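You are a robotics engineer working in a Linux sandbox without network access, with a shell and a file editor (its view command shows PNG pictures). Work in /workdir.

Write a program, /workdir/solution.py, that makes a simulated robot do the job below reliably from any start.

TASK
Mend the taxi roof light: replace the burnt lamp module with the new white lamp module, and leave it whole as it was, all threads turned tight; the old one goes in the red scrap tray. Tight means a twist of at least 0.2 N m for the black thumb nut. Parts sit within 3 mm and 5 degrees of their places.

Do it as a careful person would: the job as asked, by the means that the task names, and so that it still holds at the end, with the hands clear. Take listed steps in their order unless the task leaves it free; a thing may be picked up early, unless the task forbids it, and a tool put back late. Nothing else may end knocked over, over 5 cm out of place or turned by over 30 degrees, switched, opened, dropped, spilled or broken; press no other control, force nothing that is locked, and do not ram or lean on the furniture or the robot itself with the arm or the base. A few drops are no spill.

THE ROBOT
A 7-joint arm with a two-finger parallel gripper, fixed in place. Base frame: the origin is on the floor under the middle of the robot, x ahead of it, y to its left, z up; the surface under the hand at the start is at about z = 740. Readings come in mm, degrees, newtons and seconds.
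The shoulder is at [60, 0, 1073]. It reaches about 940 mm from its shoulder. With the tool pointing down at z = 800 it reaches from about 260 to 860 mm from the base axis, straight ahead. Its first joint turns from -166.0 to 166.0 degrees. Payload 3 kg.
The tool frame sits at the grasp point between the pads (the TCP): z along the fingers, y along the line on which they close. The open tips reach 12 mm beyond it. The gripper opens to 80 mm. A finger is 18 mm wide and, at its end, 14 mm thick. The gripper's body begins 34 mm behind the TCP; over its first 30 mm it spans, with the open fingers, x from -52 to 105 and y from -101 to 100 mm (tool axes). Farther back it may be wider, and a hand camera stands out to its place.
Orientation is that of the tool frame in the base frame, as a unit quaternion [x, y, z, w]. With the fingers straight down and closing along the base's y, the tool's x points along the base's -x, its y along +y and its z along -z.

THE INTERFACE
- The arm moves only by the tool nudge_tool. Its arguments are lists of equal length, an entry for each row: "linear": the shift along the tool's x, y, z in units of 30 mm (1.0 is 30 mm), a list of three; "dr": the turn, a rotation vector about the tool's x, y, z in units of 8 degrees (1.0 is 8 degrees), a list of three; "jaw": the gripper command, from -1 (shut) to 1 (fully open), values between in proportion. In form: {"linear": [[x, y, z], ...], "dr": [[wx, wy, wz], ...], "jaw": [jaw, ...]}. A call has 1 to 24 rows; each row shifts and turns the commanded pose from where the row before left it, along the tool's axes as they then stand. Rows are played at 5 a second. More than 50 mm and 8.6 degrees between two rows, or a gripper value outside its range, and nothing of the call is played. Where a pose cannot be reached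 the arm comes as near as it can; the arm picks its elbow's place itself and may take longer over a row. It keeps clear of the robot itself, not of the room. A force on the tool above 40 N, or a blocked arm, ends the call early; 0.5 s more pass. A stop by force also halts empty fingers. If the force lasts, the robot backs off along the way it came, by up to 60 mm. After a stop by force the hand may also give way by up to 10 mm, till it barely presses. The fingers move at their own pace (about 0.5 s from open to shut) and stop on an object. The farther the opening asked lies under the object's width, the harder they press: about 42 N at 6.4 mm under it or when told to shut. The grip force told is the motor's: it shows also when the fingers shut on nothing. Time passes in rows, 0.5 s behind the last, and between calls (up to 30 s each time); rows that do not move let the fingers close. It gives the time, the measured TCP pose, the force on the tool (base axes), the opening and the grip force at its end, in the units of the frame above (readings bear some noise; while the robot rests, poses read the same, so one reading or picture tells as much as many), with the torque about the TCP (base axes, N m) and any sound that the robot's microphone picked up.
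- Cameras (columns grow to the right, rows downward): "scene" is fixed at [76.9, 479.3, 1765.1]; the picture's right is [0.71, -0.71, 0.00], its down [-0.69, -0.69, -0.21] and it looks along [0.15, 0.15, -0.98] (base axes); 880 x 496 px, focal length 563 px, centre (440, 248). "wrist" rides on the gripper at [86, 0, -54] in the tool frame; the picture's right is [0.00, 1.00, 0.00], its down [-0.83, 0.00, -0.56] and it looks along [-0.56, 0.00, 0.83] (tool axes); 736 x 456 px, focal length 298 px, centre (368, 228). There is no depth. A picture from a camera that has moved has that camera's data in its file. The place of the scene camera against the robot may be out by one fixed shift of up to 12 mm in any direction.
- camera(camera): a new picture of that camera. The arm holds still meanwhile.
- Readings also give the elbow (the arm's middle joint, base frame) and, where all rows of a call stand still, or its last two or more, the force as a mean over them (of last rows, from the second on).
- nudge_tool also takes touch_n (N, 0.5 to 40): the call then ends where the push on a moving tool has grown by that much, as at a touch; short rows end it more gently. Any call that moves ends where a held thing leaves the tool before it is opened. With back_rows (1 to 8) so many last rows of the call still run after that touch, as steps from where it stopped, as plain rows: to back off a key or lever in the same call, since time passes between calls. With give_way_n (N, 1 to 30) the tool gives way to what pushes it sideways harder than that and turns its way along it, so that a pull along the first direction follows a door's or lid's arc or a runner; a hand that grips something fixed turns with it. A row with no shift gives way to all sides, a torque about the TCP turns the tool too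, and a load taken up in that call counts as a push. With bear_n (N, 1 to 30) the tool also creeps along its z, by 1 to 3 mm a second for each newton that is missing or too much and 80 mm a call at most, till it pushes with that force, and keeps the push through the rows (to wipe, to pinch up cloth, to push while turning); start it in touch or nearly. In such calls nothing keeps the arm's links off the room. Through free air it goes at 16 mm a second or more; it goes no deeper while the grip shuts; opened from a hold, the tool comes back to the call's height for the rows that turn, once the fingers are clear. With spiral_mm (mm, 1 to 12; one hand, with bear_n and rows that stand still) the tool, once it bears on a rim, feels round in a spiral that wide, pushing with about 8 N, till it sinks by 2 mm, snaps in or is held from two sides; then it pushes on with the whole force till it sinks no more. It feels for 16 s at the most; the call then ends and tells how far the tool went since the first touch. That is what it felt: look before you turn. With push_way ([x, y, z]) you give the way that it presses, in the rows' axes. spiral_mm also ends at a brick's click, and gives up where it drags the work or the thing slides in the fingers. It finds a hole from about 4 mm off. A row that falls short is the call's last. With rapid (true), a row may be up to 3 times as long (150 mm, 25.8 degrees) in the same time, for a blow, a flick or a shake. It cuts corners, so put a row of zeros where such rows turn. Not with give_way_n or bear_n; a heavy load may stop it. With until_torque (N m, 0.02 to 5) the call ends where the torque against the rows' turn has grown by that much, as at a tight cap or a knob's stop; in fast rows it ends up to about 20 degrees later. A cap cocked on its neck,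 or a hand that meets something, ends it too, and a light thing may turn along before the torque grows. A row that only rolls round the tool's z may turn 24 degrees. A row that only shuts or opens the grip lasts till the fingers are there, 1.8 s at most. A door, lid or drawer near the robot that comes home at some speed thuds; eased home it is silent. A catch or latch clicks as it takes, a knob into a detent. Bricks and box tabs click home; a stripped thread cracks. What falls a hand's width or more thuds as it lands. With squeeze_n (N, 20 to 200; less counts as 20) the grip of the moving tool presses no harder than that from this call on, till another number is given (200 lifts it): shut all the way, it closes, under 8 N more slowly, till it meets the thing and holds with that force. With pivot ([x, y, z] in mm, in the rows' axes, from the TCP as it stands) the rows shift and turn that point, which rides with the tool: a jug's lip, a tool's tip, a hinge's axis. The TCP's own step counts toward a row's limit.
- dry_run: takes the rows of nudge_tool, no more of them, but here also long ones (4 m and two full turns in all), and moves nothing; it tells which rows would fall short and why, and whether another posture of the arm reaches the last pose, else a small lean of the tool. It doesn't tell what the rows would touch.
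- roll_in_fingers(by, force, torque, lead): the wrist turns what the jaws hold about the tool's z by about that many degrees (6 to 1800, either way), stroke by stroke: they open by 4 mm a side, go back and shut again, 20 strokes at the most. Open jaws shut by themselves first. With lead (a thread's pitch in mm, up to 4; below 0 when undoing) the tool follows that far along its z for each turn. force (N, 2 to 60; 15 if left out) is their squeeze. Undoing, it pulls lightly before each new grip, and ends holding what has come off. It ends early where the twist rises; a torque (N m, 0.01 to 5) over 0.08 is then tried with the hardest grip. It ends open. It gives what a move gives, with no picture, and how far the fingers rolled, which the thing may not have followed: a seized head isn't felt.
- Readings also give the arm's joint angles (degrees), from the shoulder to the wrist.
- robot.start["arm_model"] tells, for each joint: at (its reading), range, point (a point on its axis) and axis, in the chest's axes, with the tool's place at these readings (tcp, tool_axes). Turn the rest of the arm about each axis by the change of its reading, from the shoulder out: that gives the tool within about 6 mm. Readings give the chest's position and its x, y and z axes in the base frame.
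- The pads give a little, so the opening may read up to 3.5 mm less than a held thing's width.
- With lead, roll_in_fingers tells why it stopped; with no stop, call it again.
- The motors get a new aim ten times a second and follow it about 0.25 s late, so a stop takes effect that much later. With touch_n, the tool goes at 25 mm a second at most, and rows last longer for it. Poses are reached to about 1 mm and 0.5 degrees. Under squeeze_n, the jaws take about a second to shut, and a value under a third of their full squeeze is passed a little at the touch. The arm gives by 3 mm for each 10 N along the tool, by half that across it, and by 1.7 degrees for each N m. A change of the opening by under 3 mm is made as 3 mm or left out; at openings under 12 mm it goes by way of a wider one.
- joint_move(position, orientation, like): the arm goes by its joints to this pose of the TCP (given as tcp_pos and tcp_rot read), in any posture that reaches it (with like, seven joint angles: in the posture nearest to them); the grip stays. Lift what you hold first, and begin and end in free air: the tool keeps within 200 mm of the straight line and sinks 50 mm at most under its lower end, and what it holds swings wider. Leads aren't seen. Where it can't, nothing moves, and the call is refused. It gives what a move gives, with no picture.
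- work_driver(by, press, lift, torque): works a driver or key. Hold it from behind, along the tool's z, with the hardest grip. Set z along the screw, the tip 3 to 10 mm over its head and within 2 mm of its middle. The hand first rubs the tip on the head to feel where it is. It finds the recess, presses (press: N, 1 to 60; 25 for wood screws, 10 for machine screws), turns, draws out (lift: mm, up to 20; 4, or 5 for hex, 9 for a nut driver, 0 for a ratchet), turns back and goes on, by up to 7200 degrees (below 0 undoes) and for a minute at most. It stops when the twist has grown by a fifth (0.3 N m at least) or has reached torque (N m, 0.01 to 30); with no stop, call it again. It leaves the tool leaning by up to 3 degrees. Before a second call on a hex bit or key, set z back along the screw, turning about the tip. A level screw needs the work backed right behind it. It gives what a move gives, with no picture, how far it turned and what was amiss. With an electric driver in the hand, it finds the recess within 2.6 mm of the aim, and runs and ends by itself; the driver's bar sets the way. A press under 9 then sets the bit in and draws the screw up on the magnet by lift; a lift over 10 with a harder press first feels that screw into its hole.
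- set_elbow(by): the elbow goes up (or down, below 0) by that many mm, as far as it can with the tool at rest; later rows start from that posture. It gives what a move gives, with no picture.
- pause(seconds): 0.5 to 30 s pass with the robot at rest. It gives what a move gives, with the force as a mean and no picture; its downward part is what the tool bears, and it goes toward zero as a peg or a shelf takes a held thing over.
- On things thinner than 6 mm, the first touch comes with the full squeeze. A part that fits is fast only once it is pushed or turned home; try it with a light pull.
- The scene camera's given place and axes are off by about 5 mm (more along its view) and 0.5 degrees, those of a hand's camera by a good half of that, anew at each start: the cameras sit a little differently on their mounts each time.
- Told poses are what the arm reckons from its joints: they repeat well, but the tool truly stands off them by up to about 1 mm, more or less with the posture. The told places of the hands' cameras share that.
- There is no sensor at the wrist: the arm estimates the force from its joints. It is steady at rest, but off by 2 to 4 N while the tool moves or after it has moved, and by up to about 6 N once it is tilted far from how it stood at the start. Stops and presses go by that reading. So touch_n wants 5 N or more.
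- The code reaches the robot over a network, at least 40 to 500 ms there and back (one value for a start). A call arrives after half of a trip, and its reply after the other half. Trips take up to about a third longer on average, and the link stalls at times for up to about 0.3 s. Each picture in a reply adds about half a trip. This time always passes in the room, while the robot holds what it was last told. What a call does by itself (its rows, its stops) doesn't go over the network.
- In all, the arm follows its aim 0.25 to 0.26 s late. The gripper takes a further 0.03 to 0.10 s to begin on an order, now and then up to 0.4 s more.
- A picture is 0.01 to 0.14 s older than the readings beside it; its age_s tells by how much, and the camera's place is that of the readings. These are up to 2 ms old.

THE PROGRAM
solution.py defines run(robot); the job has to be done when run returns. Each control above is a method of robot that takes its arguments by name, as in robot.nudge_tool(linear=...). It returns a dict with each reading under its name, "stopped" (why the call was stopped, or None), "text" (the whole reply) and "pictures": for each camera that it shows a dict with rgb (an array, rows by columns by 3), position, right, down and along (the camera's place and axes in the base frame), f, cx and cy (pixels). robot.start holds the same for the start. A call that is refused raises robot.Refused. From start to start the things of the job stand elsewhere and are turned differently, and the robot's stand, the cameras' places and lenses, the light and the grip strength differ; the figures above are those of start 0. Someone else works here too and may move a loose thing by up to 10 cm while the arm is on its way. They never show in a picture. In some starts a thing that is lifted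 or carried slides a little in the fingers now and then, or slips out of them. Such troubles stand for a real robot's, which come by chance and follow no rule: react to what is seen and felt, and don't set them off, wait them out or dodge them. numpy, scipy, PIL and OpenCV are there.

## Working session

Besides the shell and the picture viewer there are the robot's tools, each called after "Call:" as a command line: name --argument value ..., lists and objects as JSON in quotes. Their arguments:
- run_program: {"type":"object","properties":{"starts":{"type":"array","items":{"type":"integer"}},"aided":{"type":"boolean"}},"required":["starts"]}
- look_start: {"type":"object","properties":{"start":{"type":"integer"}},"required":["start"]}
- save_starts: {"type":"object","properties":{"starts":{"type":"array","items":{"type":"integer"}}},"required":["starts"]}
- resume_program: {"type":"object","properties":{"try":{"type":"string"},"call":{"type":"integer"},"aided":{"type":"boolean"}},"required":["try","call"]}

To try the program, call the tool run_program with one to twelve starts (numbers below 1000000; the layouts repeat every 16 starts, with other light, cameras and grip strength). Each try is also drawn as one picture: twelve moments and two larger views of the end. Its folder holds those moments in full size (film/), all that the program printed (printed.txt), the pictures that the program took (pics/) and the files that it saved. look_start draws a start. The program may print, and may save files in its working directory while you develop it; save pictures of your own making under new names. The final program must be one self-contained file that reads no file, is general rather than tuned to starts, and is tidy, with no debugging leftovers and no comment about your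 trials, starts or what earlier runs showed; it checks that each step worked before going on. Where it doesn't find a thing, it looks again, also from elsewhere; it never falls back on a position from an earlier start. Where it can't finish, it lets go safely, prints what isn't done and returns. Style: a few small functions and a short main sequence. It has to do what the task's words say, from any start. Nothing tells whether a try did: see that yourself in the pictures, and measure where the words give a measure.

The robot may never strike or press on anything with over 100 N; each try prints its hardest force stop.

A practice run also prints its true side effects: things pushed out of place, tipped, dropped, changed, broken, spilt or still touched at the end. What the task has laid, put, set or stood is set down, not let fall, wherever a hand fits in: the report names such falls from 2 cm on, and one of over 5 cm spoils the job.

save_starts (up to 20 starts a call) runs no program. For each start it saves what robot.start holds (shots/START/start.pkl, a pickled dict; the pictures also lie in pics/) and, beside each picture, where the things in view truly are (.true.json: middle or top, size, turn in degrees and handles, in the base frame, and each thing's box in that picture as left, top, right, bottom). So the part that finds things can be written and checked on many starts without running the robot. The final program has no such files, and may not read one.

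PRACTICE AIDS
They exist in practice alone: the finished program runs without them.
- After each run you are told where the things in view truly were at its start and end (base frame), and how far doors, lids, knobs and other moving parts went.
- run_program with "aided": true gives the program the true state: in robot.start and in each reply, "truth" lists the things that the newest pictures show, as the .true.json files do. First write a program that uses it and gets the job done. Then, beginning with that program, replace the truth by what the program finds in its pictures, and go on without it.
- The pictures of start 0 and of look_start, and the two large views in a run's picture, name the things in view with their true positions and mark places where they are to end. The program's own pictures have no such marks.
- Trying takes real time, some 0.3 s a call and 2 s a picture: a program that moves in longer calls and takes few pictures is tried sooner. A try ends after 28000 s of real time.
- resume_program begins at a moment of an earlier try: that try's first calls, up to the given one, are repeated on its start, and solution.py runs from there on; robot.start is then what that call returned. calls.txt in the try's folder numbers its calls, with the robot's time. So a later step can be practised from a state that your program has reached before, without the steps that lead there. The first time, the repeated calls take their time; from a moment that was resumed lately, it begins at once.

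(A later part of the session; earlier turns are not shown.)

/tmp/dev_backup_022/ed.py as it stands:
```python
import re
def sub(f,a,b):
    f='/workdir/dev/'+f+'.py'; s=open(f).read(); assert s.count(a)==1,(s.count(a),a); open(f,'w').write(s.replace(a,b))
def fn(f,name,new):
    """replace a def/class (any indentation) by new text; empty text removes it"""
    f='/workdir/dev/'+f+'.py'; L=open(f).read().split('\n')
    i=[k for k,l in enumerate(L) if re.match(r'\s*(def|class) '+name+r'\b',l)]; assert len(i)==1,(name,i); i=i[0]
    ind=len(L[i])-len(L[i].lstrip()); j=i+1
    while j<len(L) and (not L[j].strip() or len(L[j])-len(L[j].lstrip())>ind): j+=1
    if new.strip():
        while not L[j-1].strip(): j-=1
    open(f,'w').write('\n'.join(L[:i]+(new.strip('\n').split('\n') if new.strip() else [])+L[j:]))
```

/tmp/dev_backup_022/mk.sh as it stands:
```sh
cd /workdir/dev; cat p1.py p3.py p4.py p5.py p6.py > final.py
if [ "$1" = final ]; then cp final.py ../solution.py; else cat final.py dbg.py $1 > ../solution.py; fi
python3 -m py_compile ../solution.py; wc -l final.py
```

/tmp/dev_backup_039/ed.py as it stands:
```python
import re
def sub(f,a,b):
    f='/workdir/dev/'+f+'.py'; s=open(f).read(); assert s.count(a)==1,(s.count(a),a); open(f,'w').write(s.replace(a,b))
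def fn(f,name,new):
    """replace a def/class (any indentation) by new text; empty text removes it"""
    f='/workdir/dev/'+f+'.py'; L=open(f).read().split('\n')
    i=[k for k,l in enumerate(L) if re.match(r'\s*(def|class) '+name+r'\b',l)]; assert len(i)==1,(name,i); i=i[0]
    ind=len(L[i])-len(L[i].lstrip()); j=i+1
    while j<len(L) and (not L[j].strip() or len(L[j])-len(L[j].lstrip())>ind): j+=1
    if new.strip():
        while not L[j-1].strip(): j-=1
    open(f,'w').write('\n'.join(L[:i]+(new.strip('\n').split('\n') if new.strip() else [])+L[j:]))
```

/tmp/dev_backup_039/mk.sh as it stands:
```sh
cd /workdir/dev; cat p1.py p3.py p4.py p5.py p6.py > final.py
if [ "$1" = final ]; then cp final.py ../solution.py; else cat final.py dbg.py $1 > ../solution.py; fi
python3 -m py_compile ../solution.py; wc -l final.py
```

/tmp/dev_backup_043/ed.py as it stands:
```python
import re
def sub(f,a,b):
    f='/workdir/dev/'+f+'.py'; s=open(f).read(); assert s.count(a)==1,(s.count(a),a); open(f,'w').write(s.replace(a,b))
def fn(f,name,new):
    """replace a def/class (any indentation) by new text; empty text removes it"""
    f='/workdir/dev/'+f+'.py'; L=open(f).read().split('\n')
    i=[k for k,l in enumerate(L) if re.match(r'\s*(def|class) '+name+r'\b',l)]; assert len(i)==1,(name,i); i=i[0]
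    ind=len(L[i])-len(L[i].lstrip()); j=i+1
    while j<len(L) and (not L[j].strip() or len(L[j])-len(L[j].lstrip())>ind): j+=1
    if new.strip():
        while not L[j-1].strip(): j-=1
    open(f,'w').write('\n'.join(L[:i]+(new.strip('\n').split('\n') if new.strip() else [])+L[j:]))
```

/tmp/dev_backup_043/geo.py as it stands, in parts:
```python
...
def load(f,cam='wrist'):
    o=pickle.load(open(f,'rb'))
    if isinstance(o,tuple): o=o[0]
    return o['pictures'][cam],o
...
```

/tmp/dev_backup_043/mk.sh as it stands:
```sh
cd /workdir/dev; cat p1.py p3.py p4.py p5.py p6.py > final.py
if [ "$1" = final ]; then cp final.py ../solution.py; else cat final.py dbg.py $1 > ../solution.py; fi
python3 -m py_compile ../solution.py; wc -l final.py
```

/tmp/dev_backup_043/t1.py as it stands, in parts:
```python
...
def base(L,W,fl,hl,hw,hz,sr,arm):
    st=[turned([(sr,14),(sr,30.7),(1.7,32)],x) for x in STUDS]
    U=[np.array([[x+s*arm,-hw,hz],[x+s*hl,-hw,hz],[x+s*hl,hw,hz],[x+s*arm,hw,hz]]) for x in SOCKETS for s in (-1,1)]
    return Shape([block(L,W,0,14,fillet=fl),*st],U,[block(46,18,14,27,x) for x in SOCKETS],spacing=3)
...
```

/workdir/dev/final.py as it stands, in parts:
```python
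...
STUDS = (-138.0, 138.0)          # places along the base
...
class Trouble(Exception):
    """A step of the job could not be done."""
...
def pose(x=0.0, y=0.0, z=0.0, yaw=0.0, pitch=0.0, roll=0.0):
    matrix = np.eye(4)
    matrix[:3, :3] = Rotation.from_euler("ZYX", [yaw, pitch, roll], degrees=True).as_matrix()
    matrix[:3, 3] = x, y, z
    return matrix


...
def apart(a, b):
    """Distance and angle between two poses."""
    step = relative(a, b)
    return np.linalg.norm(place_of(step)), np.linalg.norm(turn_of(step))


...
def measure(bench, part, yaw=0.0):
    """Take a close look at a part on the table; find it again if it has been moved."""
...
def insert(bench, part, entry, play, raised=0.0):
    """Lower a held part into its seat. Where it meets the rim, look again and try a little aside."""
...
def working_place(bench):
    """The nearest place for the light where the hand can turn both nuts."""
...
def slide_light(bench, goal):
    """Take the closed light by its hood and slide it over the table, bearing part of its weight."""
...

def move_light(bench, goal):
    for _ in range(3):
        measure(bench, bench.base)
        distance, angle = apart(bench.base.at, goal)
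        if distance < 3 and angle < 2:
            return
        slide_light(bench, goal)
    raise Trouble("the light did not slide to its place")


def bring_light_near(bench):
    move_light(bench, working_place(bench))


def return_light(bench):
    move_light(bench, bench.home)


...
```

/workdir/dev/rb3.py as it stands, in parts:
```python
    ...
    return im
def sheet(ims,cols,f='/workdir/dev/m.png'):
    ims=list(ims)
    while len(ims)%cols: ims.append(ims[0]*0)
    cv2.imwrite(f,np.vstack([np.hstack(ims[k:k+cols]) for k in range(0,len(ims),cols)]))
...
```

```bash
cd /workdir; grep -n -B16 -A25 "met something" runs/044_start401/log.txt | cut -c1-210; for s in 401 108 274 408 410; do echo == $s; grep -A1 calibrate runs/044_start$s/log.txt | cut -c1-200;  grep twist runs/044_start$s/log.txt | tail -2| cut -c1-200; sed -n '/return_light/,$p' runs/044_start$s/log.txt | cut -c1-200; done
```

```text
56- 148  437.7     = shut  [418.2, 665.1, 781.0] F [-1.0, 0.0, -0.4] w 26.4 38.6 cpu0
57- 149  439.2    = comes_off True [418.2, 665.0, 785.7] F [-0.3, 1.8, -0.5] w 26.4 37.9 cpu0
58- 149  439.2   lift thumb nut 15
59- 150  440.6    = lift  [418.6, 665.0, 801.1] F [-0.5, -0.2, -0.4] w 26.4 37.6 cpu0
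60- 150  440.6   park thumb nut
61- 150  440.6    free_spot hood 
62- 150  440.6     = free_spot [270.   570.   740.   -19.11   0.     0.  ] [418.6, 665.0, 801.1] F [-0.5, -0.2, -0.4] w 26.4 37.6 cpu2
63- 150  440.6    free_spot thumb nut  [0. 0. 0. 0. 0. 0.]
64- 150  440.6     = free_spot [465.   480.   740.    -1.11   0.     0.  ] [418.6, 665.0, 801.1] F [-0.5, -0.2, -0.4] w 26.4 37.6 cpu2
65- 154  451.4    check_hold thumb nut 
66- 154  451.4      fit thumb nut 0.88 d [ 2.1   0.74  1.24 11.06 -0.55  0.  ] v [154] truth-est [-1.3  0.4 -0.8] -13.1 tilt 0
67- 154  451.4     = check_hold True [464.3, 480.6, 776.1] F [0.8, -0.2, 0.8] w 26.4 38.6 cpu0
68- 154  451.4    lower thumb nut [465.   480.   740.    -1.11   0.     0.  ]
69- 159  458.8       * nudge_tool {'stopped': "stopped in row 5: the force on the tool changed by as much as was asked; the commanded pose now lies on the row's line, as far along as the tool got"} [462.6, 480.
70- 159  458.8     = lower 8.31 [462.6, 480.8, 763.1] F [1.5, 2.1, 1.8] w 25.6 37.5 cpu0
71- 159  458.8    release thumb nut [465.   480.   740.    -1.11   0.     0.  ] 
72: 161  461.9    !! park Trouble('the thumb nut met something on its way down') w 39.6
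73- 161  461.9  let_go
74- 163  465.0  recover thumb nut
75- 163  465.0   find_fallen thumb nut
76- 179  506.1     fit light's base 0.97 d [0.86 0.12 0.   0.08 0.   0.  ] v [175, 177, 179] truth-est [0.3 0.6 9. ] 0.0 tilt 0
77- 179  506.1    FALLEN thumb nut [464. 480. 749.] tilt 0 truth (array([-0.,  1., -1.]), 0)
78- 179  506.1   take_fallen thumb nut
79- 179  506.1    make_room
80- 179  506.1     review
81- 187  527.2    confirm thumb nut
82- 187  527.2     fit thumb nut 0.96 d [ 0.08 -0.6  -0.28  0.26  0.    0.  ] v [187] truth-est [ 0.6  0.9 -0.5] 17.7 tilt 0
83- 189  531.2    shut thumb nut 26.50 20
84- 190  532.9     = shut  [464.3, 480.4, 759.2] F [-0.2, 1.1, 0.2] w 26.4 19.3 cpu0
85- 190  532.9    shut thumb nut 26.50 200
86- 191  534.0     = shut  [464.3, 480.3, 759.2] F [-0.1, 1.2, 0.2] w 26.0 37.0 cpu0
87- 191  534.0    lift thumb nut
88- 192  535.9     = lift  [464.2, 480.4, 784.0] F [0.7, 1.2, 0.0] w 26.0 36.9 cpu0
89- 192  535.9    = take_fallen [0.  0.  1.5 0.  0.  0. ] [464.2, 480.4, 784.0] F [0.7, 1.2, 0.0] w 26.0 36.9 cpu1
90- 192  535.9   park thumb nut [0.  0.  1.5 0.  0.  0. ]
91- 192  535.9    free_spot hood 
92- 192  535.9     = free_spot [270.   570.   740.   -19.03   0.     0.  ] [464.2, 480.4, 784.0] F [0.7, 1.2, 0.0] w 26.0 36.9 cpu2
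93- 192  535.9    free_spot thumb nut  [0.  0.  1.5 0.  0.  0. ]
94- 192  535.9     = free_spot [ 465.    480.    740.   -101.95    0.      0.  ] [464.2, 480.4, 784.0] F [0.7, 1.2, 0.0] w 26.0 36.9 cpu0
95- 194  539.2    check_hold thumb nut 
96- 194  539.2      fit thumb nut 0.96 d [-0.46  0.22  0.74 -0.05  0.33  0.  ] v [194] truth-est [ 0.6 -0.5 -0.3] 18.0 tilt 1
97- 194  539.2     = check_hold True [465.3, 480.3, 779.9] F [-0.3, 0.5, 0.5] w 26.0 36.7 cpu0
== 401
  11   13.5   calibrate
  26   38.6     fit light's base 0.95 d [ 2.14 -1.96  0.    0.13  0.    0.  ] v [13, 16, 18, 20, 23, 26] truth-est [0.6 0.5 9. ] 0.4 tilt 0
 651 1400.1       twist 0.4 0.39 0.4 0.34 0.23 0.15 0.4 0.42 0.45 0.51 | 26.8 27.2 27.2 26.8 26.4 26.0 26.0 26.0 26.0 26.4 |
 664 1415.4       twist 0.55 0.49 0.47 0.36 0.37 0.27 0.14 0.07 0.26 0.61 | 26.4 26.4 26.8 27.2 27.2 26.8 26.4 26.0 26.0 26.4 |
 671 1425.3  return_light
 671 1425.3   measure light's base
 675 1431.5     fit light's base 0.94 d [-0.02  0.08  0.    0.04  0.    0.  ] v [673, 675] truth-est [-0.1  1.2  9. ] 0.0 tilt 0
 675 1431.5  withdraw
 679 1436.5  cpu 46.822234585
== 108
  28   35.6   calibrate
  42   55.4     fit light's base 0.95 d [-1.76  3.24  0.   -0.09  0.    0.  ] v [30, 33, 35, 37, 40, 42] truth-est [0.9 1.  9. ] 0.0 tilt 0
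 653 1226.5       twist 0.64 0.62 0.59 0.55 0.65 0.35 0.35 0.29 0.5 0.66 | 25.8 26.1 26.4 26.7 26.7 26.7 26.1 25.8 25.8 25.8 |
 666 1239.1       twist 0.56 0.83 0.81 0.72 0.49 0.41 0.24 0.16 0.36 0.48 | 26.1 26.4 26.7 27.0 27.0 27.0 26.7 26.4 26.1 26.1 |
 672 1246.7  return_light
 672 1246.7   measure light's base
 677 1252.8     fit light's base 1.00 d [0.08 0.01 0.   0.05 0.   0.  ] v [675, 677] truth-est [0.6 1.1 9. ] -0.1 tilt 0
 677 1252.8  withdraw
 681 1256.9  cpu 33.634565669
== 274
  28   36.3   calibrate
  42   55.9     fit light's base 0.95 d [ 0.11 -0.47  0.    0.03  0.    0.  ] v [30, 33, 35, 37, 40, 42] truth-est [-0.7 -0.3  9. ] -0.1 tilt 0
 692 1266.3       twist 0.5 0.46 0.48 0.44 0.24 0.22 0.19 0.07 0.41 0.62 | 26.4 26.7 27.0 27.0 27.0 26.7 26.4 26.0 26.0 26.4 |
 705 1279.0       twist 0.48 0.59 0.58 0.39 0.48 0.38 0.18 0.11 0.37 0.66 | 26.0 26.4 26.7 27.0 27.0 27.0 26.7 26.4 26.0 26.0 |
 711 1286.7  return_light
 711 1286.7   measure light's base
 716 1294.3     fit light's base 0.92 d [-0.04 -0.16  0.   -0.04  0.    0.  ] v [714, 716] truth-est [-1.   0.5  9. ] -0.1 tilt 0
 716 1294.3  withdraw
 720 1299.0  cpu 26.174164826
== 408
  10    9.7   calibrate
  24   29.6     fit light's base 0.95 d [ 0.86 -4.97  0.    0.31  0.    0.  ] v [12, 15, 17, 19, 22, 24] truth-est [-0.9 -0.3  9. ] 0.6 tilt 0
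 694 1255.2       twist 0.11 0.2 0.16 0.29 0.28 0.32 0.48 0.6 0.71 0.3 | 26.3 26.0 26.0 26.0 26.0 26.0 26.0 26.0 26.3 26.7 |
 707 1267.4       twist 0.53 0.42 0.48 0.13 0.16 0.19 0.03 0.22 0.64 0.42 | 26.5 26.7 27.0 27.2 27.0 26.7 26.5 26.0 26.0 26.5 |
 714 1275.8  return_light
 714 1275.8   measure light's base
 718 1281.1     fit light's base 0.90 d [ 0.09 -0.19  0.   -0.08  0.    0.  ] v [716, 718] truth-est [-0.3  0.2  9. ] -0.2 tilt 0
 718 1281.1   slide_light [342.85 631.33 740.   -83.57   0.     0.  ]
 722 1285.1    confirm light's base
 722 1285.1     fit light's base 1.00 d [-0.83 -0.82  0.23 -0.01  0.    0.  ] v [722] truth-est [ 0.7 -0.4  8.8] -0.2 tilt 0
 728 1291.7    shut hood 46
 729 1293.3     = shut  [314.1, 597.3, 805.2] F [-0.4, -1.5, -0.4] w 46.3 33.7 cpu0
 734 1301.2   measure light's base
 739 1306.0     fit light's base 0.90 d [0.02 0.43 0.   0.04 0.   0.  ] v [737, 739] truth-est [-0.8 -0.4  9. ] -0.3 tilt 0
 739 1306.0  withdraw
 743 1309.3  cpu 37.363182319
== 410
  11   12.5   calibrate
  25   34.1     fit light's base 0.94 d [ 3.14  0.49  0.   -0.33  0.    0.  ] v [13, 16, 18, 20, 23, 25] truth-est [-0.1  0.1  9. ] 0.2 tilt 0
 795 1569.1       twist 0.48 0.78 0.79 0.83 0.98 0.6 0.5 0.4 0.41 0.37 | 25.8 26.0 26.0 26.0 26.5 26.9 26.9 26.9 26.9 26.5 |
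 808 1583.9       twist 0.46 0.34 0.3 0.81 0.81 0.87 0.73 0.66 0.57 0.26 | 26.7 26.2 26.0 26.0 26.2 26.7 26.9 26.9 26.9 26.7 |
 814 1592.2  return_light
 814 1592.2   measure light's base
 818 1598.0     fit light's base 0.91 d [-0.34  0.17  0.    0.12  0.    0.  ] v [816, 818] truth-est [0.2 0.4 9. ] -0.2 tilt 0
 818 1598.0   slide_light [235.08 702.93 740.   -50.18   0.     0.  ]
 822 1602.6    confirm light's base
 822 1602.6     fit light's base 1.00 d [-0.76 -0.2  -0.03 -0.17  0.    0.  ] v [822] truth-est [0.9 0.  9. ] -0.1 tilt 0
 828 1610.4    shut hood 46
 829 1612.1     = shut  [228.4, 658.6, 805.4] F [-0.7, 1.3, -1.2] w 45.8 45.1 cpu0
 834 1622.3   measure light's base
 839 1627.8     fit light's base 0.94 d [ 0.65 -0.98  0.   -0.13  0.    0.  ] v [837, 839] truth-est [0.6 0.4 9. ] 0.2 tilt 0
 839 1627.8  withdraw
 843 1632.0  cpu 120.698266799
```

```bash
cd /workdir; python3 - <<'E'
import pickle,numpy as np
for s,ks in ((408,(709,711,713,716,718,737,739,741)),(410,(811,813,816,818,837,839,841))):
    V,F=pickle.load(open(f'runs/044_start{s}/views.pkl','rb'))
    for k in V:
        if k>=ks[0]:
            T=V[k]['truth']; b=[t for t in T if 'base' in t['name']]
            if b: print(s,k,[(round(t['centre'][1]),round((t['yaw']-b[0]['yaw'])%360,1)) for t in T if 'nut' in t['name']])
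E
grep -h "= free_spot" runs/044_start*/log.txt runs/027_start*/log.txt | awk '{gsub(/\[/," "); print sqrt(($5-60)^2+$6^2)}' | sort -n | tr '\n' ' '; head -5 runs/043_start408/calls.txt; awk '$2>700 && $2<900' runs/043_start408/calls.txt | head -5; ls runs/043_start408 runs/043_start408/pics | head -20
```

```text
408 711 [(730, 343.0), (463, 239.0)]
408 714 [(463, 239.0)]
408 716 [(730, 343.0), (463, 239.0)]
408 718 [(463, 239.0)]
408 722 [(463, 239.0)]
408 737 [(769, 343.0), (494, 239.0)]
408 739 [(494, 239.0)]
408 742 [(769, 343.0), (494, 239.0)]
408 743 [(769, 343.0), (494, 239.0)]
410 812 [(752, 275.0), (565, 258.0)]
410 814 [(752, 275.0), (565, 258.0)]
410 816 [(752, 275.0), (565, 258.0)]
410 818 [(752, 275.0), (565, 258.0)]
410 822 [(752, 275.0), (565, 258.0)]
410 837 [(808, 274.0), (597, 258.0)]
410 839 [(808, 274.0), (597, 258.0)]
410 842 [(808, 274.0), (597, 258.0)]
410 843 [(808, 274.0), (597, 258.0)]
414.88 414.88 414.88 445.982 453.486 453.486 453.486 457.193 483.037 483.735 490.433 490.433 490.433 493.407 493.407 493.407 502.892 502.892 502.892 502.892 502.892 502.892 507.568 507.568 510.221 510.221 510.221 530.118 530.118 530.118 532.024 534.135 537.703 537.703 537.703 538.54 550.114 555.81 556.821 556.821 556.821 562.25 562.25 562.25 574.13 574.913 574.913 577.062 577.062 577.062 579.008 579.008 583.46 602.993 607.454 607.454 607.454 607.454 620.101 620.101 628.033 628.033 628.033 633.028 633.028 633.028 636.75 644.302 645.174 658.976 660 684.105 692.604 697.943 705.16 707.549 731.317 735.612 735.612 737.445 743.673 744.731 744.731 745.185 745.939 747.295 750.15 751.349 751.349 751.349 751.349 751.349 1 0.1 s camera
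2 3.1 s nudge_tool
3 3.2 s camera
4 3.4 s camera
5 6.3 s nudge_tool
362 702.3 s nudge_tool
363 702.4 s camera
364 705.0 s nudge_tool
365 706.1 s nudge_tool
366 706.2 s camera
runs/043_start408:
calls.txt
film
film.png
pics
printed.txt
solution.py

runs/043_start408/pics:
000_scene.json
000_scene.png
000_wrist.json
000_wrist.png
001_scene.json
001_scene.png
003_wrist.json
003_wrist.png
004_scene.json
004_scene.png
006_wrist.json
```

```bash
cd /workdir/dev; python3 - <<'E'
from ed import *
fn('p6','move_light','''
def move_light(bench, goal, within):
    """Slide the light till both of its ends are that near their places; each further try allows a little more."""
    for allowed in within + np.array([0, 0.3, 0.7, 1.5]):
        measure(bench, bench.base)
        if all(apart(bench.base.at @ pose(x), goal @ pose(x))[0] < allowed for x in STUDS):
            return
        slide_light(bench, goal)
    raise Trouble("the light did not slide to its place")
''')
sub('p6','move_light(bench, working_place(bench))','move_light(bench, working_place(bench), within=6)')
sub('p6','move_light(bench, bench.home)','move_light(bench, bench.home, within=1.5)')
E
sh mk.sh final
```

```text
1563 final.py
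```

Call:
run_program --starts '[412,413,414,415,416,417,418,419,420,421,422,423]'

```text
start 412: the program ran to its end; ended at 1305 s after 618 calls; force stops 0; side effects: none; picture: runs/045_start412/film.png
truly, at the start (base frame, mm): roof light base middle [223.0, 670.0, 756.0], turned -18.0 degrees; yellow taxi hood middle [223.0, 670.0, 789.0], turned -18.0 degrees; white lamp module middle [63.0, 840.0, 747.0], turned 148.0 degrees; black thumb nut middle [92.0, 712.0, 767.0], turned -18.0 degrees; black thumb nut middle [354.0, 627.0, 767.0], turned -18.0 degrees; red scrap tray top [410.0, 442.0, 744.0], turned -53.0 degrees
truly, at the end (base frame, mm): roof light base middle [223.0, 671.0, 756.0], turned -18.0 degrees; yellow taxi hood middle [223.0, 670.0, 789.0], turned -18.0 degrees; black thumb nut middle [92.0, 713.0, 767.0], turned 83.0 degrees; black thumb nut middle [355.0, 628.0, 767.0], turned 81.0 degrees; burnt lamp module middle [410.0, 444.0, 751.0], turned 36.0 degrees; red scrap tray top [410.0, 442.0, 744.0], turned -53.0 degrees; red scrap tray middle [410.0, 442.0, 757.0], turned -53.0 degrees
The light is mended.

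start 413: the program ran to its end; ended at 2873 s after 1349 calls; force stops 0; side effects: none; picture: runs/045_start413/film.png
truly, at the start (base frame, mm): roof light base middle [294.0, 689.0, 756.0], turned -4.0 degrees; yellow taxi hood middle [294.0, 689.0, 789.0], turned -4.0 degrees; white lamp module middle [181.0, 840.0, 747.0], turned -81.0 degrees; black thumb nut middle [157.0, 699.0, 767.0], turned -4.0 degrees; black thumb nut middle [432.0, 679.0, 767.0], turned -4.0 degrees; red scrap tray top [534.0, 576.0, 744.0], turned 162.0 degrees; red scrap tray middle [534.0, 576.0, 757.0], turned 162.0 degrees
truly, at the end (base frame, mm): 
remove_nut: the thumb nut slipped out of the fingers
remove_nut: the thumb nut slipped out of the fingers
remove_nut: the thumb nut could not be stood up
remove_nut: the arm was stopped on its way
remove_nut: the thumb nut could not be stood up
remove_nut: the arm was stopped on its way
remove_nut: the arm was stopped on its way
remove_nut: the thumb nut could not be stood up
Not done: remove nut, remove hood, find burnt, scrap burnt, fit new, refit hood, refit nut, refit nut, return light, withdraw

start 414: the program ran to its end; ended at 1456 s after 684 calls; force stops 0; side effects: none; picture: runs/045_start414/film.png
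truly, at the start (base frame, mm): roof light base middle [327.0, 724.0, 756.0], turned 2.0 degrees; yellow taxi hood middle [327.0, 724.0, 789.0], turned 2.0 degrees; white lamp module middle [214.0, 851.0, 747.0], turned 64.0 degrees; black thumb nut middle [189.0, 720.0, 767.0], turned 2.0 degrees; black thumb nut middle [465.0, 729.0, 767.0], turned 2.0 degrees; red scrap tray top [505.0, 546.0, 744.0], turned -38.0 degrees; red scrap tray middle [505.0, 546.0, 757.0], turned -38.0 degrees
truly, at the end (base frame, mm): roof light base middle [328.0, 724.0, 756.0], turned 1.0 degrees; yellow taxi hood middle [327.0, 724.0, 789.0], turned 1.0 degrees; black thumb nut middle [190.0, 720.0, 767.0], turned -54.0 degrees; black thumb nut middle [466.0, 727.0, 767.0], turned -88.0 degrees; burnt lamp module middle [508.0, 545.0, 751.0], turned 53.0 degrees; red scrap tray top [505.0, 546.0, 744.0], turned -38.0 degrees
refit_hood: the hood is no longer where it was
The light is mended.

start 415: the program ran to its end; ended at 1307 s after 679 calls; force stops 0; side effects: none; picture: runs/045_start415/film.png
truly, at the start (base frame, mm): roof light base middle [682.0, 231.0, 756.0], turned -94.0 degrees; yellow taxi hood middle [682.0, 231.0, 789.0], turned -94.0 degrees; white lamp module middle [768.0, 206.0, 747.0], turned 73.0 degrees; black thumb nut middle [691.0, 369.0, 767.0], turned -94.0 degrees; black thumb nut middle [673.0, 93.0, 767.0], turned -94.0 degrees; red scrap tray top [685.0, -89.0, 744.0], turned -91.0 degrees; red scrap tray middle [685.0, -89.0, 757.0], turned -91.0 degrees; red arrow face middle [712.0, -305.0, 758.0], turned 0.0 degrees
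truly, at the end (base frame, mm): roof light base middle [683.0, 232.0, 756.0], turned -94.0 degrees; yellow taxi hood middle [683.0, 233.0, 789.0], turned -94.0 degrees; black thumb nut middle [691.0, 370.0, 767.0], turned -150.0 degrees; black thumb nut middle [674.0, 95.0, 767.0], turned 30.0 degrees; burnt lamp module middle [683.0, -90.0, 751.0], turned 179.0 degrees; red scrap tray top [685.0, -89.0, 744.0], turned -91.0 degrees; red scrap tray middle [685.0, -89.0, 757.0], turned -91.0 degrees
The light is mended.

start 416: the program ran to its end; ended at 1294 s after 739 calls; force stops 0; side effects: none; picture: runs/045_start416/film.png
truly, at the start (base frame, mm): roof light base middle [208.0, 703.0, 756.0], turned -93.0 degrees; yellow taxi hood middle [208.0, 703.0, 789.0], turned -93.0 degrees; white lamp module middle [1.0, 820.0, 747.0], turned -173.0 degrees; black thumb nut middle [214.0, 841.0, 767.0], turned -93.0 degrees; black thumb nut middle [201.0, 565.0, 767.0], turned -93.0 degrees; red scrap tray top [489.0, 562.0, 744.0], turned -37.0 degrees
truly, at the end (base frame, mm): roof light base middle [207.0, 703.0, 756.0], turned -93.0 degrees; yellow taxi hood middle [207.0, 703.0, 789.0], turned -93.0 degrees; black thumb nut middle [215.0, 840.0, 767.0], turned -46.0 degrees; black thumb nut middle [200.0, 565.0, 767.0], turned -154.0 degrees; burnt lamp module middle [489.0, 561.0, 751.0], turned -127.0 degrees; red scrap tray top [489.0, 562.0, 744.0], turned -37.0 degrees
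fit_new: the new module did not go into its place
The light is mended.

start 417: the program ran to its end; ended at 1341 s after 663 calls; force stops 0; side effects: none; picture: runs/045_start417/film.png
truly, at the start (base frame, mm): roof light base middle [290.0, 710.0, 756.0], turned -19.0 degrees; yellow taxi hood middle [290.0, 710.0, 789.0], turned -19.0 degrees; white lamp module middle [69.0, 694.0, 747.0], turned 173.0 degrees; black thumb nut middle [159.0, 756.0, 767.0], turned -19.0 degrees; black thumb nut middle [420.0, 664.0, 767.0], turned -19.0 degrees; red scrap tray top [567.0, 582.0, 744.0], turned -72.0 degrees; red arrow face middle [684.0, 323.0, 758.0], turned 45.0 degrees
truly, at the end (base frame, mm): roof light base middle [289.0, 710.0, 756.0], turned -19.0 degrees; yellow taxi hood middle [289.0, 710.0, 789.0], turned -20.0 degrees; black thumb nut middle [159.0, 756.0, 767.0], turned 34.0 degrees; black thumb nut middle [419.0, 664.0, 767.0], turned -74.0 degrees; burnt lamp module middle [565.0, 582.0, 751.0], turned -71.0 degrees; red scrap tray top [566.0, 582.0, 744.0], turned -72.0 degrees
The light is mended.

start 418: the program ran to its end; ended at 1421 s after 702 calls; force stops 0; side effects: none; picture: runs/045_start418/film.png
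truly, at the start (base frame, mm): roof light base middle [168.0, 688.0, 756.0], turned 9.0 degrees; yellow taxi hood middle [168.0, 688.0, 789.0], turned 9.0 degrees; white lamp module middle [79.0, 823.0, 747.0], turned 55.0 degrees; black thumb nut middle [31.0, 666.0, 767.0], turned 9.0 degrees; black thumb nut middle [304.0, 710.0, 767.0], turned 9.0 degrees; red scrap tray top [455.0, 541.0, 744.0], turned 170.0 degrees
truly, at the end (base frame, mm): roof light base middle [168.0, 687.0, 756.0], turned 9.0 degrees; yellow taxi hood middle [167.0, 688.0, 789.0], turned 9.0 degrees; black thumb nut middle [31.0, 666.0, 767.0], turned 59.0 degrees; black thumb nut middle [304.0, 709.0, 767.0], turned 168.0 degrees; burnt lamp module middle [454.0, 540.0, 751.0], turned -99.0 degrees; red scrap tray top [455.0, 541.0, 744.0], turned 170.0 degrees
The light is mended.

start 419: the program ran to its end; ended at 1257 s after 664 calls; force stops 0; side effects: none; picture: runs/045_start419/film.png
truly, at the start (base frame, mm): roof light base middle [295.0, 689.0, 756.0], turned -93.0 degrees; yellow taxi hood middle [295.0, 689.0, 789.0], turned -93.0 degrees; white lamp module middle [123.0, 806.0, 747.0], turned 110.0 degrees; black thumb nut middle [302.0, 827.0, 767.0], turned -93.0 degrees; black thumb nut middle [289.0, 551.0, 767.0], turned -93.0 degrees; red scrap tray top [441.0, 525.0, 744.0], turned -44.0 degrees
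truly, at the end (base frame, mm): roof light base middle [296.0, 689.0, 756.0], turned -92.0 degrees; yellow taxi hood middle [296.0, 689.0, 789.0], turned -92.0 degrees; black thumb nut middle [301.0, 827.0, 767.0], turned 30.0 degrees; black thumb nut middle [291.0, 551.0, 767.0], turned -112.0 degrees; burnt lamp module middle [443.0, 526.0, 751.0], turned -44.0 degrees; red scrap tray top [441.0, 525.0, 744.0], turned -44.0 degrees; red scrap tray middle [441.0, 525.0, 757.0], turned -44.0 degrees
The light is mended.

start 420: the program ran to its end; ended at 1208 s after 627 calls; force stops 0; side effects: none; picture: runs/045_start420/film.png
truly, at the start (base frame, mm): roof light base middle [269.0, 692.0, 756.0], turned -42.0 degrees; yellow taxi hood middle [269.0, 692.0, 789.0], turned -42.0 degrees; white lamp module middle [202.0, 605.0, 747.0], turned -54.0 degrees; black thumb nut middle [167.0, 784.0, 767.0], turned -42.0 degrees; black thumb nut middle [371.0, 599.0, 767.0], turned -42.0 degrees; red scrap tray top [528.0, 515.0, 744.0], turned -117.0 degrees; red scrap tray middle [528.0, 515.0, 757.0], turned -117.0 degrees
truly, at the end (base frame, mm): roof light base middle [269.0, 691.0, 756.0], turned -43.0 degrees; yellow taxi hood middle [269.0, 691.0, 789.0], turned -43.0 degrees; black thumb nut middle [167.0, 784.0, 767.0], turned 34.0 degrees; black thumb nut middle [370.0, 598.0, 767.0], turned 38.0 degrees; burnt lamp module middle [527.0, 515.0, 751.0], turned -117.0 degrees; red scrap tray top [528.0, 515.0, 744.0], turned -117.0 degrees
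The light is mended.

start 421: the program ran to its end; ended at 1660 s after 816 calls; force stops 0; side effects: none; picture: runs/045_start421/film.png
truly, at the start (base frame, mm): roof light base middle [337.0, 616.0, 756.0], turned -30.0 degrees; yellow taxi hood middle [337.0, 616.0, 789.0], turned -30.0 degrees; white lamp module middle [66.0, 595.0, 747.0], turned -34.0 degrees; black thumb nut middle [218.0, 684.0, 767.0], turned -30.0 degrees; black thumb nut middle [457.0, 548.0, 767.0], turned -30.0 degrees; red scrap tray top [472.0, 330.0, 744.0], turned 63.0 degrees; red scrap tray middle [472.0, 330.0, 757.0], turned 63.0 degrees; roof light leaflet middle [593.0, 674.0, 873.0], turned -48.0 degrees
truly, at the end (base frame, mm): roof light base middle [338.0, 616.0, 756.0], turned -29.0 degrees; yellow taxi hood middle [337.0, 616.0, 789.0], turned -29.0 degrees; black thumb nut middle [217.0, 684.0, 767.0], turned 59.0 degrees; black thumb nut middle [458.0, 549.0, 767.0], turned 95.0 degrees; burnt lamp module middle [471.0, 329.0, 751.0], turned -117.0 degrees; red scrap tray top [472.0, 329.0, 744.0], turned 63.0 degrees; red scrap tray middle [472.0, 329.0, 757.0], turned 63.0 degrees
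remove_hood: the hood could not be lifted
The light is mended.

start 422: the program ran to its end; ended at 1363 s after 672 calls; force stops 0; side effects: none; picture: runs/045_start422/film.png
truly, at the start (base frame, mm): roof light base middle [234.0, 590.0, 756.0], turned 5.0 degrees; yellow taxi hood middle [234.0, 590.0, 789.0], turned 5.0 degrees; white lamp module middle [147.0, 758.0, 747.0], turned -75.0 degrees; black thumb nut middle [97.0, 579.0, 767.0], turned 5.0 degrees; black thumb nut middle [372.0, 601.0, 767.0], turned 5.0 degrees; red scrap tray top [527.0, 387.0, 744.0], turned -15.0 degrees
truly, at the end (base frame, mm): roof light base middle [234.0, 590.0, 756.0], turned 4.0 degrees; yellow taxi hood middle [234.0, 591.0, 789.0], turned 4.0 degrees; black thumb nut middle [97.0, 580.0, 767.0], turned -50.0 degrees; black thumb nut middle [372.0, 600.0, 767.0], turned -50.0 degrees; burnt lamp module middle [529.0, 388.0, 751.0], turned -105.0 degrees; red scrap tray top [527.0, 387.0, 744.0], turned -15.0 degrees
The light is mended.

start 423: the program ran to its end; ended at 1145 s after 616 calls; force stops 0; side effects: none; picture: runs/045_start423/film.png
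truly, at the start (base frame, mm): roof light base middle [254.0, 697.0, 756.0], turned -44.0 degrees; yellow taxi hood middle [254.0, 697.0, 789.0], turned -44.0 degrees; white lamp module middle [114.0, 653.0, 747.0], turned -173.0 degrees; black thumb nut middle [155.0, 793.0, 767.0], turned -44.0 degrees; black thumb nut middle [353.0, 602.0, 767.0], turned -44.0 degrees; red scrap tray top [488.0, 580.0, 744.0], turned -35.0 degrees
truly, at the end (base frame, mm): roof light base middle [254.0, 698.0, 756.0], turned -44.0 degrees; yellow taxi hood middle [254.0, 697.0, 789.0], turned -44.0 degrees; black thumb nut middle [155.0, 794.0, 767.0], turned -63.0 degrees; black thumb nut middle [354.0, 602.0, 767.0], turned 48.0 degrees; burnt lamp module middle [489.0, 582.0, 751.0], turned -125.0 degrees; red scrap tray top [488.0, 580.0, 744.0], turned -35.0 degrees
The light is mended.
```

View /workdir/runs/045_start413/film.png

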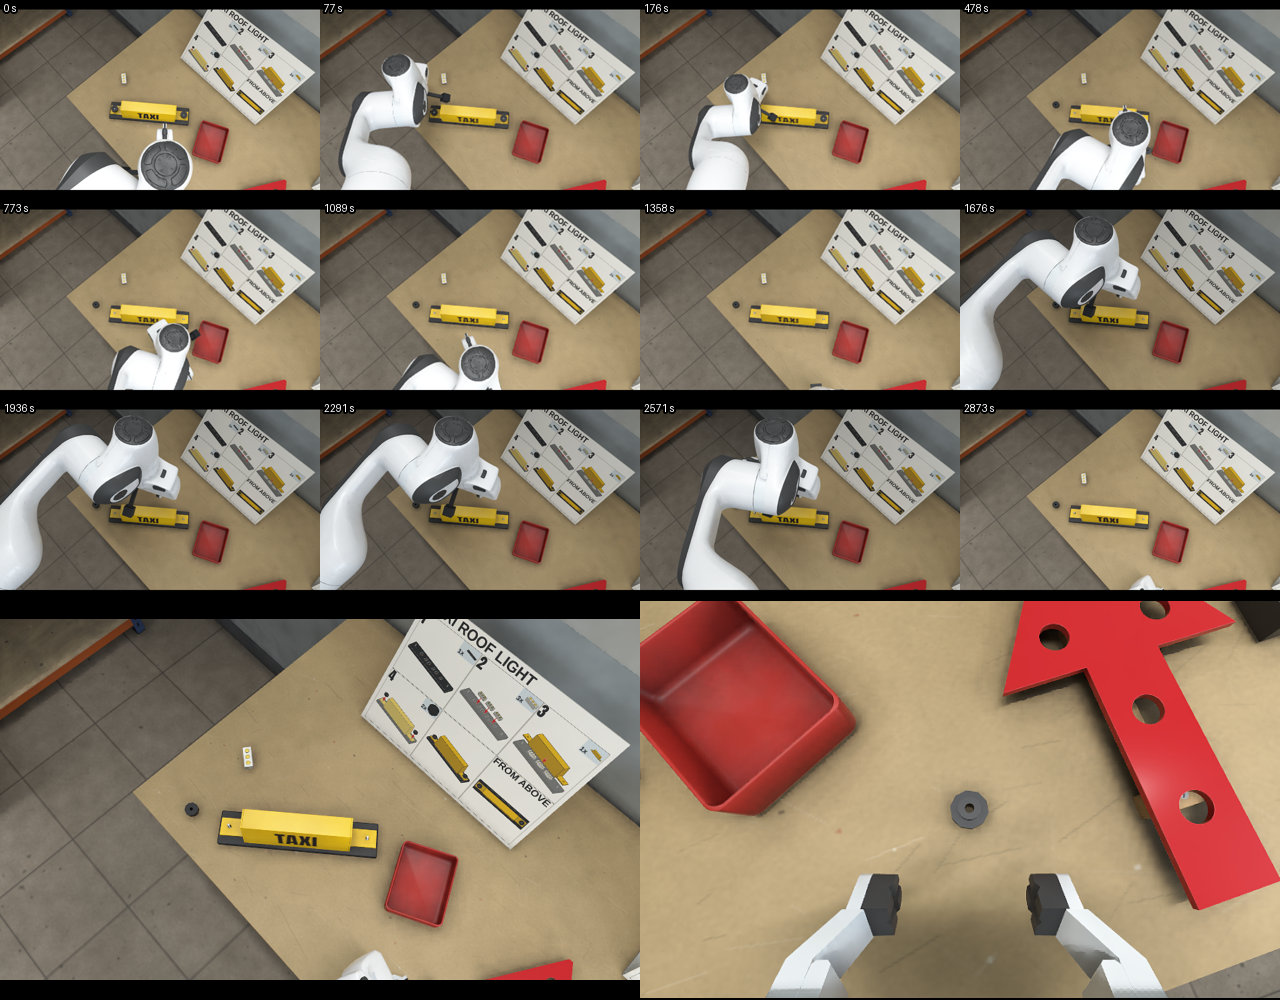

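```bash
cd /workdir; cp solution.py /tmp/solution_045.py; cp -r dev /tmp/dev_backup_045; ls runs/045_start413/pics | wc -l; cat dev/mkres.py dev/res.py dev/x6.py | cut -c1-220 | head -90; python3 - <<'E'
import glob,json,numpy as np,sys
sys.path.insert(0,'dev')
from final import *
np.set_printoptions(precision=0,suppress=True)
cams=[l.split() for l in open('runs/045_start413/calls.txt') if 'camera' in l]
F=sorted(glob.glob('runs/045_start413/pics/*.json'),key=lambda f:int(f.split('/')[-1].split('_')[0]))[2:]
print(len(cams),len(F))
for c,f in list(zip(cams,F))[14:110]:
    j=json.load(open(f)); print(c[0],c[1],f.split('/')[-1][:-5],np.array(j['position']),end=' | ')
E
```

```text
560
# usage: run start call -> res.py with the bench's state
r,s,c=map(int,sys.argv[1:4]); R=Run(r,s); k=min(k for k in R.V if k>=c and R.V[k]['kind']=='wrist'); v=R.view(k); b=R.b
M=relative(v.told,v.camera)
st={n:(p.at.tolist() if p.offset is not None else None) for n,p in dict(base=b.base,hood=b.hood,n0=b.nuts[0],n1=b.nuts[1],new=b.new,old=b.old,tray=b.tray).items()}
open('res.py','w').write(f'''
def _state(robot):
    b=Bench(robot); b.mount=np.array({M.tolist()}); st={st!r}
    for n,p in dict(base=b.base,hood=b.hood,n0=b.nuts[0],n1=b.nuts[1],new=b.new,old=b.old,tray=b.tray).items():
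        if st[n]: p.put(np.array(st[n]))
    b.arm.jaws(80); b.arm.rise(100,30); b.home=b.base.at
    sc=b.view('scene'); mid=sc.at_height(sc.centre,TABLE)
    views=[v for t in (20,-25) for v in b.overview(azimuth(mid)+t)]+b.overview_of(place_of(b.base.at))
    b.table=Table(views[::2],views[1:4:2],b.parts); return b
''')

def _state(robot):
    b=Bench(robot); b.mount=np.array([[0.9999764163105537, -0.0056798088214888775, -0.0038609059110461226, -0.7354927283302125], [0.005682008393859667, 0.9999837010317068, 0.0005589736510062507, 1.3487756174106234], [0.0
    for n,p in dict(base=b.base,hood=b.hood,n0=b.nuts[0],n1=b.nuts[1],new=b.new,old=b.old,tray=b.tray).items():
        if st[n]: p.put(np.array(st[n]))
    b.arm.jaws(80); b.arm.rise(100,30); b.home=b.base.at
    sc=b.view('scene'); mid=sc.at_height(sc.centre,TABLE)
    views=[v for t in (20,-25) for v in b.overview(azimuth(mid)+t)]+b.overview_of(place_of(b.base.at))
    b.table=Table(views[::2],views[1:4:2],b.parts); return b

# injected loss of grip while moving
_rng=np.random.default_rng(int(_tm.time()*1e6)%2**31); _D={'want':False,'when':None}; _lift=lift; _play=Arm.play
def lift(bench,part,*a):
    if _D['want'] and not bench.astray:
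        _D['want']=False; _D['b']=bench; _D['p0']=place_of(bench.arm.at).copy(); _D['rows']=0
        if part is bench.hood:
            d=_rng.uniform(3,90); seat=place_of(bench.seat(part))[:2]; out=part.holder is bench.base
            _D['when']=lambda t:(np.linalg.norm(t[:2,3]-seat)>d)==out and t[2,3]>828
        else:
            n=_rng.integers(2,16); _D['when']=lambda t:_D['rows']>=n
    _lift(bench,part,*a)
def _pl(self,rows,**o):
    if not(_D['when'] and _D['b'].held) or o or rows[-1][1]:
        if o: _D['when']=None
        return _play(self,rows,**o)
    t=self.at
    for k,(s,_) in enumerate(rows):
        t=t@s; _D['rows']+=1
        if _D['when'](t): break
    else: return _play(self,rows)
    _D['when']=None; _log('DROP',_D['b'].held.name,six(t),'rel',six(relative(_D['b'].base.at,t))[:4]); rows=list(rows)+[(np.eye(4),0)]*max(k+8-len(rows),0)
    ok=_play(self,[(s,self.gripped+3.5 if k<=i<k+5 else 0) for i,(s,_) in enumerate(rows[:k+8])]); self.opening=0
    _log(' after drop w',self.width,self.reading['ft_force'])
    if not self.holding: self.reading['stopped']='left'
    return ok and self.holding and (len(rows)<=k+8 or _play(self,rows[k+8:]))
Arm.play=_pl
def _state(bench):
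    bench.view('scene'); _log('STATE',[(t['name'][:6],local(bench.base.at,t['centre']).round().tolist(),t['tilt']) for t in _S['truth'] if 'module' in t['name']])
def _run(robot):
    bench=Bench(robot); n0,n1=bench.nuts
    steps=[(0,survey),(0,bring_light_near),(0,remove_nut,n0),(0,remove_nut,n1),(1,remove_hood),(0,find_burnt),(.6,scrap_burnt),(.6,fit_new),(1,refit_hood),(1,remove_hood),(1,refit_hood),(.5,refit_nut,n0),(.5,refit_nut,n1
    for p,*step in steps:
        _D['want']=_rng.random()<p
        ok=attempt(bench,*step)
        if p: _state(bench)
        if not ok: give_up(bench); print('FAILED',step[0].__name__); return
    print('done')
278 278
28 39.0 032_wrist [489. 674. 944.] | 32 43.4 037_wrist [380. 682. 897.] | 47 63.2 055_wrist [220. 680. 944.] | 49 66.0 058_wrist [491. 660. 944.] | 52 71.2 062_wrist [ 263.  592. 1107.] | 53 71.6 063_scene [ 348.  406. 1711.] | 56 76.8 066_wrist [219. 679. 944.] | 58 79.6 069_wrist [488. 660. 946.] | 62 85.1 074_wrist [241. 678. 873.] | 109 263.9 137_wrist [159. 741. 831.] | 119 279.2 148_wrist [ 266.  593. 1106.] | 120 279.6 149_scene [ 348.  406. 1711.] | 123 284.8 152_wrist [219. 679. 945.] | 125 287.6 154_wrist [490. 660. 945.] | 129 291.6 158_wrist [517. 657. 874.] | 180 479.7 218_wrist [ 274.  525. 1034.] | 182 483.7 220_wrist [ 428.  376. 1034.] | 184 487.7 222_wrist [ 516.  571. 1034.] | 188 503.2 226_wrist [346. 561. 919.] | 190 507.2 229_wrist [465. 441. 920.] | 192 511.1 231_wrist [537. 593. 920.] | 196 524.9 235_wrist [ 265.  592. 1107.] | 197 525.2 236_scene [ 348.  406. 1711.] | 201 532.7 240_wrist [546. 542. 835.] | 225 568.6 265_wrist [ 222.  521. 1035.] | 227 572.5 267_wrist [ 386.  383. 1034.] | 229 576.5 269_wrist [ 459.  584. 1034.] | 233 592.2 274_wrist [232. 513. 919.] | 235 596.2 276_wrist [364.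 409. 919.] | 237 600.1 278_wrist [416. 569. 919.] | 240 612.3 281_wrist [ 265.  593. 1107.] | 241 612.8 282_scene [ 348.  406. 1711.] | 245 619.0 286_wrist [290. 418. 835.] | 267 652.8 309_wrist [ 205.  499. 1034.] | 269 656.8 311_wrist [ 371.  361. 1034.] | 271 660.7 313_wrist [ 442.  565. 1034.] | 275 676.0 317_wrist [243. 488. 919.] | 277 679.9 320_wrist [370. 379. 920.] | 279 683.9 322_wrist [428. 536. 920.] | 282 696.1 325_wrist [ 266.  594. 1108.] | 283 696.5 326_scene [ 348.  406. 1711.] | 287 703.7 330_wrist [249. 502. 836.] | 307 742.6 351_wrist [ 219.  500. 1034.] | 309 746.5 353_wrist [ 383.  361. 1034.] | 311 750.5 355_wrist [ 459.  562. 1035.] | 315 765.5 359_wrist [258. 515. 919.] | 317 769.4 361_wrist [386. 406. 919.] | 319 773.5 364_wrist [445. 562. 919.] | 322 785.4 367_wrist [ 265.  593. 1107.] | 323 785.8 368_scene [ 348.  406. 1711.] | 327 791.5 372_wrist [284. 439. 835.] | 344 817.2 389_wrist [ 231.  508. 1034.] | 346 821.2 391_wrist [ 393.  366. 1034.] | 348 825.3 393_wrist [ 471.  566. 1034.] | 352 840.5 398_wrist [250. 453. 919.] | 354 844.5 400_wrist [370. 339. 920.] | 356 848.5 402_wrist [438. 494. 920.] | 359 860.4 405_wrist [ 267.  592. 1108.] | 360 860.8 406_scene [ 348.  406. 1711.] | 364 866.7 410_wrist [279. 372. 835.] | 388 907.1 435_wrist [ 222.  460. 1034.] | 390 911.0 437_wrist [ 379.  313. 1034.] | 392 914.9 439_wrist [ 463.  510. 1034.] | 396 930.5 443_wrist [260. 464. 919.] | 398 934.4 445_wrist [381. 350. 919.] | 400 938.3 447_wrist [450. 501. 919.] | 403 950.3 450_wrist [ 266.  594. 1107.] | 404 950.7 451_scene [ 348.  406. 1711.] | 408 958.2 455_wrist [292. 519. 834.] | 430 987.4 477_wrist [ 224.  473. 1034.] | 432 991.3 479_wrist [ 381.  328. 1034.] | 434 995.2 481_wrist [ 465.  526. 1034.] | 438 1010.2 486_wrist [242. 481. 920.]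 | 440 1014.2 488_wrist [369. 371. 921.] | 442 1018.1 490_wrist [430. 527. 920.] | 445 1030.2 493_wrist [ 266.  594. 1107.] | 446 1030.6 494_scene [ 348.  406. 1711.] | 450 1037.7 498_wrist [423. 402. 829.] | 471 1069.1 519_wrist [ 217.  475. 1035.] | 473 1073.0 521_wrist [ 377.  330. 1034.] | 475 1076.9 523_wrist [ 456.  528. 1034.] | 479 1091.8 528_wrist [250. 457. 919.] | 481 1095.8 530_wrist [372. 341. 919.] | 483 1099.8 532_wrist [438. 497. 920.] | 486 1112.2 535_wrist [ 266.  594. 1108.] | 487 1112.6 536_scene [ 348.  406. 1711.] | 491 1118.6 540_wrist [255. 418. 835.] | 514 1155.4 563_wrist [ 222.  454. 1034.] | 516 1159.3 565_wrist [ 378.  304. 1034.] | 518 1163.3 567_wrist [ 465.  499. 1034.] | 522 1178.2 572_wrist [265. 447. 919.] | 524 1182.2 574_wrist [383. 327. 920.] | 526 1186.2 576_wrist [456. 478. 919.] | 529 1203.3 579_wrist [ 266.  592. 1107.] | 530 1203.7 580_scene [ 348.  406. 1711.] | 534 1210.0 584_wrist [361. 328. 835.] | 
```

```bash
cd /workdir; python3 - <<'E'
import glob,json,numpy as np,sys
sys.path.insert(0,'dev')
from final import *
cams=[l.split() for l in open('runs/045_start413/calls.txt') if 'camera' in l]
F=sorted(glob.glob('runs/045_start413/pics/*.json'),key=lambda f:int(f.split('/')[-1].split('_')[0]))[2:]
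T=[]
for c,f in zip(cams,F):
    j=json.load(open(f))
    if int(c[0])>170 and j['position'][2]<900:
        im=cv2.imread(f[:-4]+'png')[150:400,243:493].copy(); cv2.putText(im,c[0],(5,20),0,.7,(0,0,255),2)
        al=np.array(j['along']);dn=np.array(j['down']); z=0.83*al-0.56*dn
        cv2.putText(im,'lean %d'%np.degrees(np.arccos(-z[2]/np.linalg.norm(z))),(100,20),0,.7,(0,0,255),2); T.append(im)
while len(T)%7: T.append(T[0]*0)
cv2.imwrite('dev/m.png',np.vstack([np.hstack(T[i:i+7]) for i in range(0,len(T),7)]))
E
```

```text
(no output)
```

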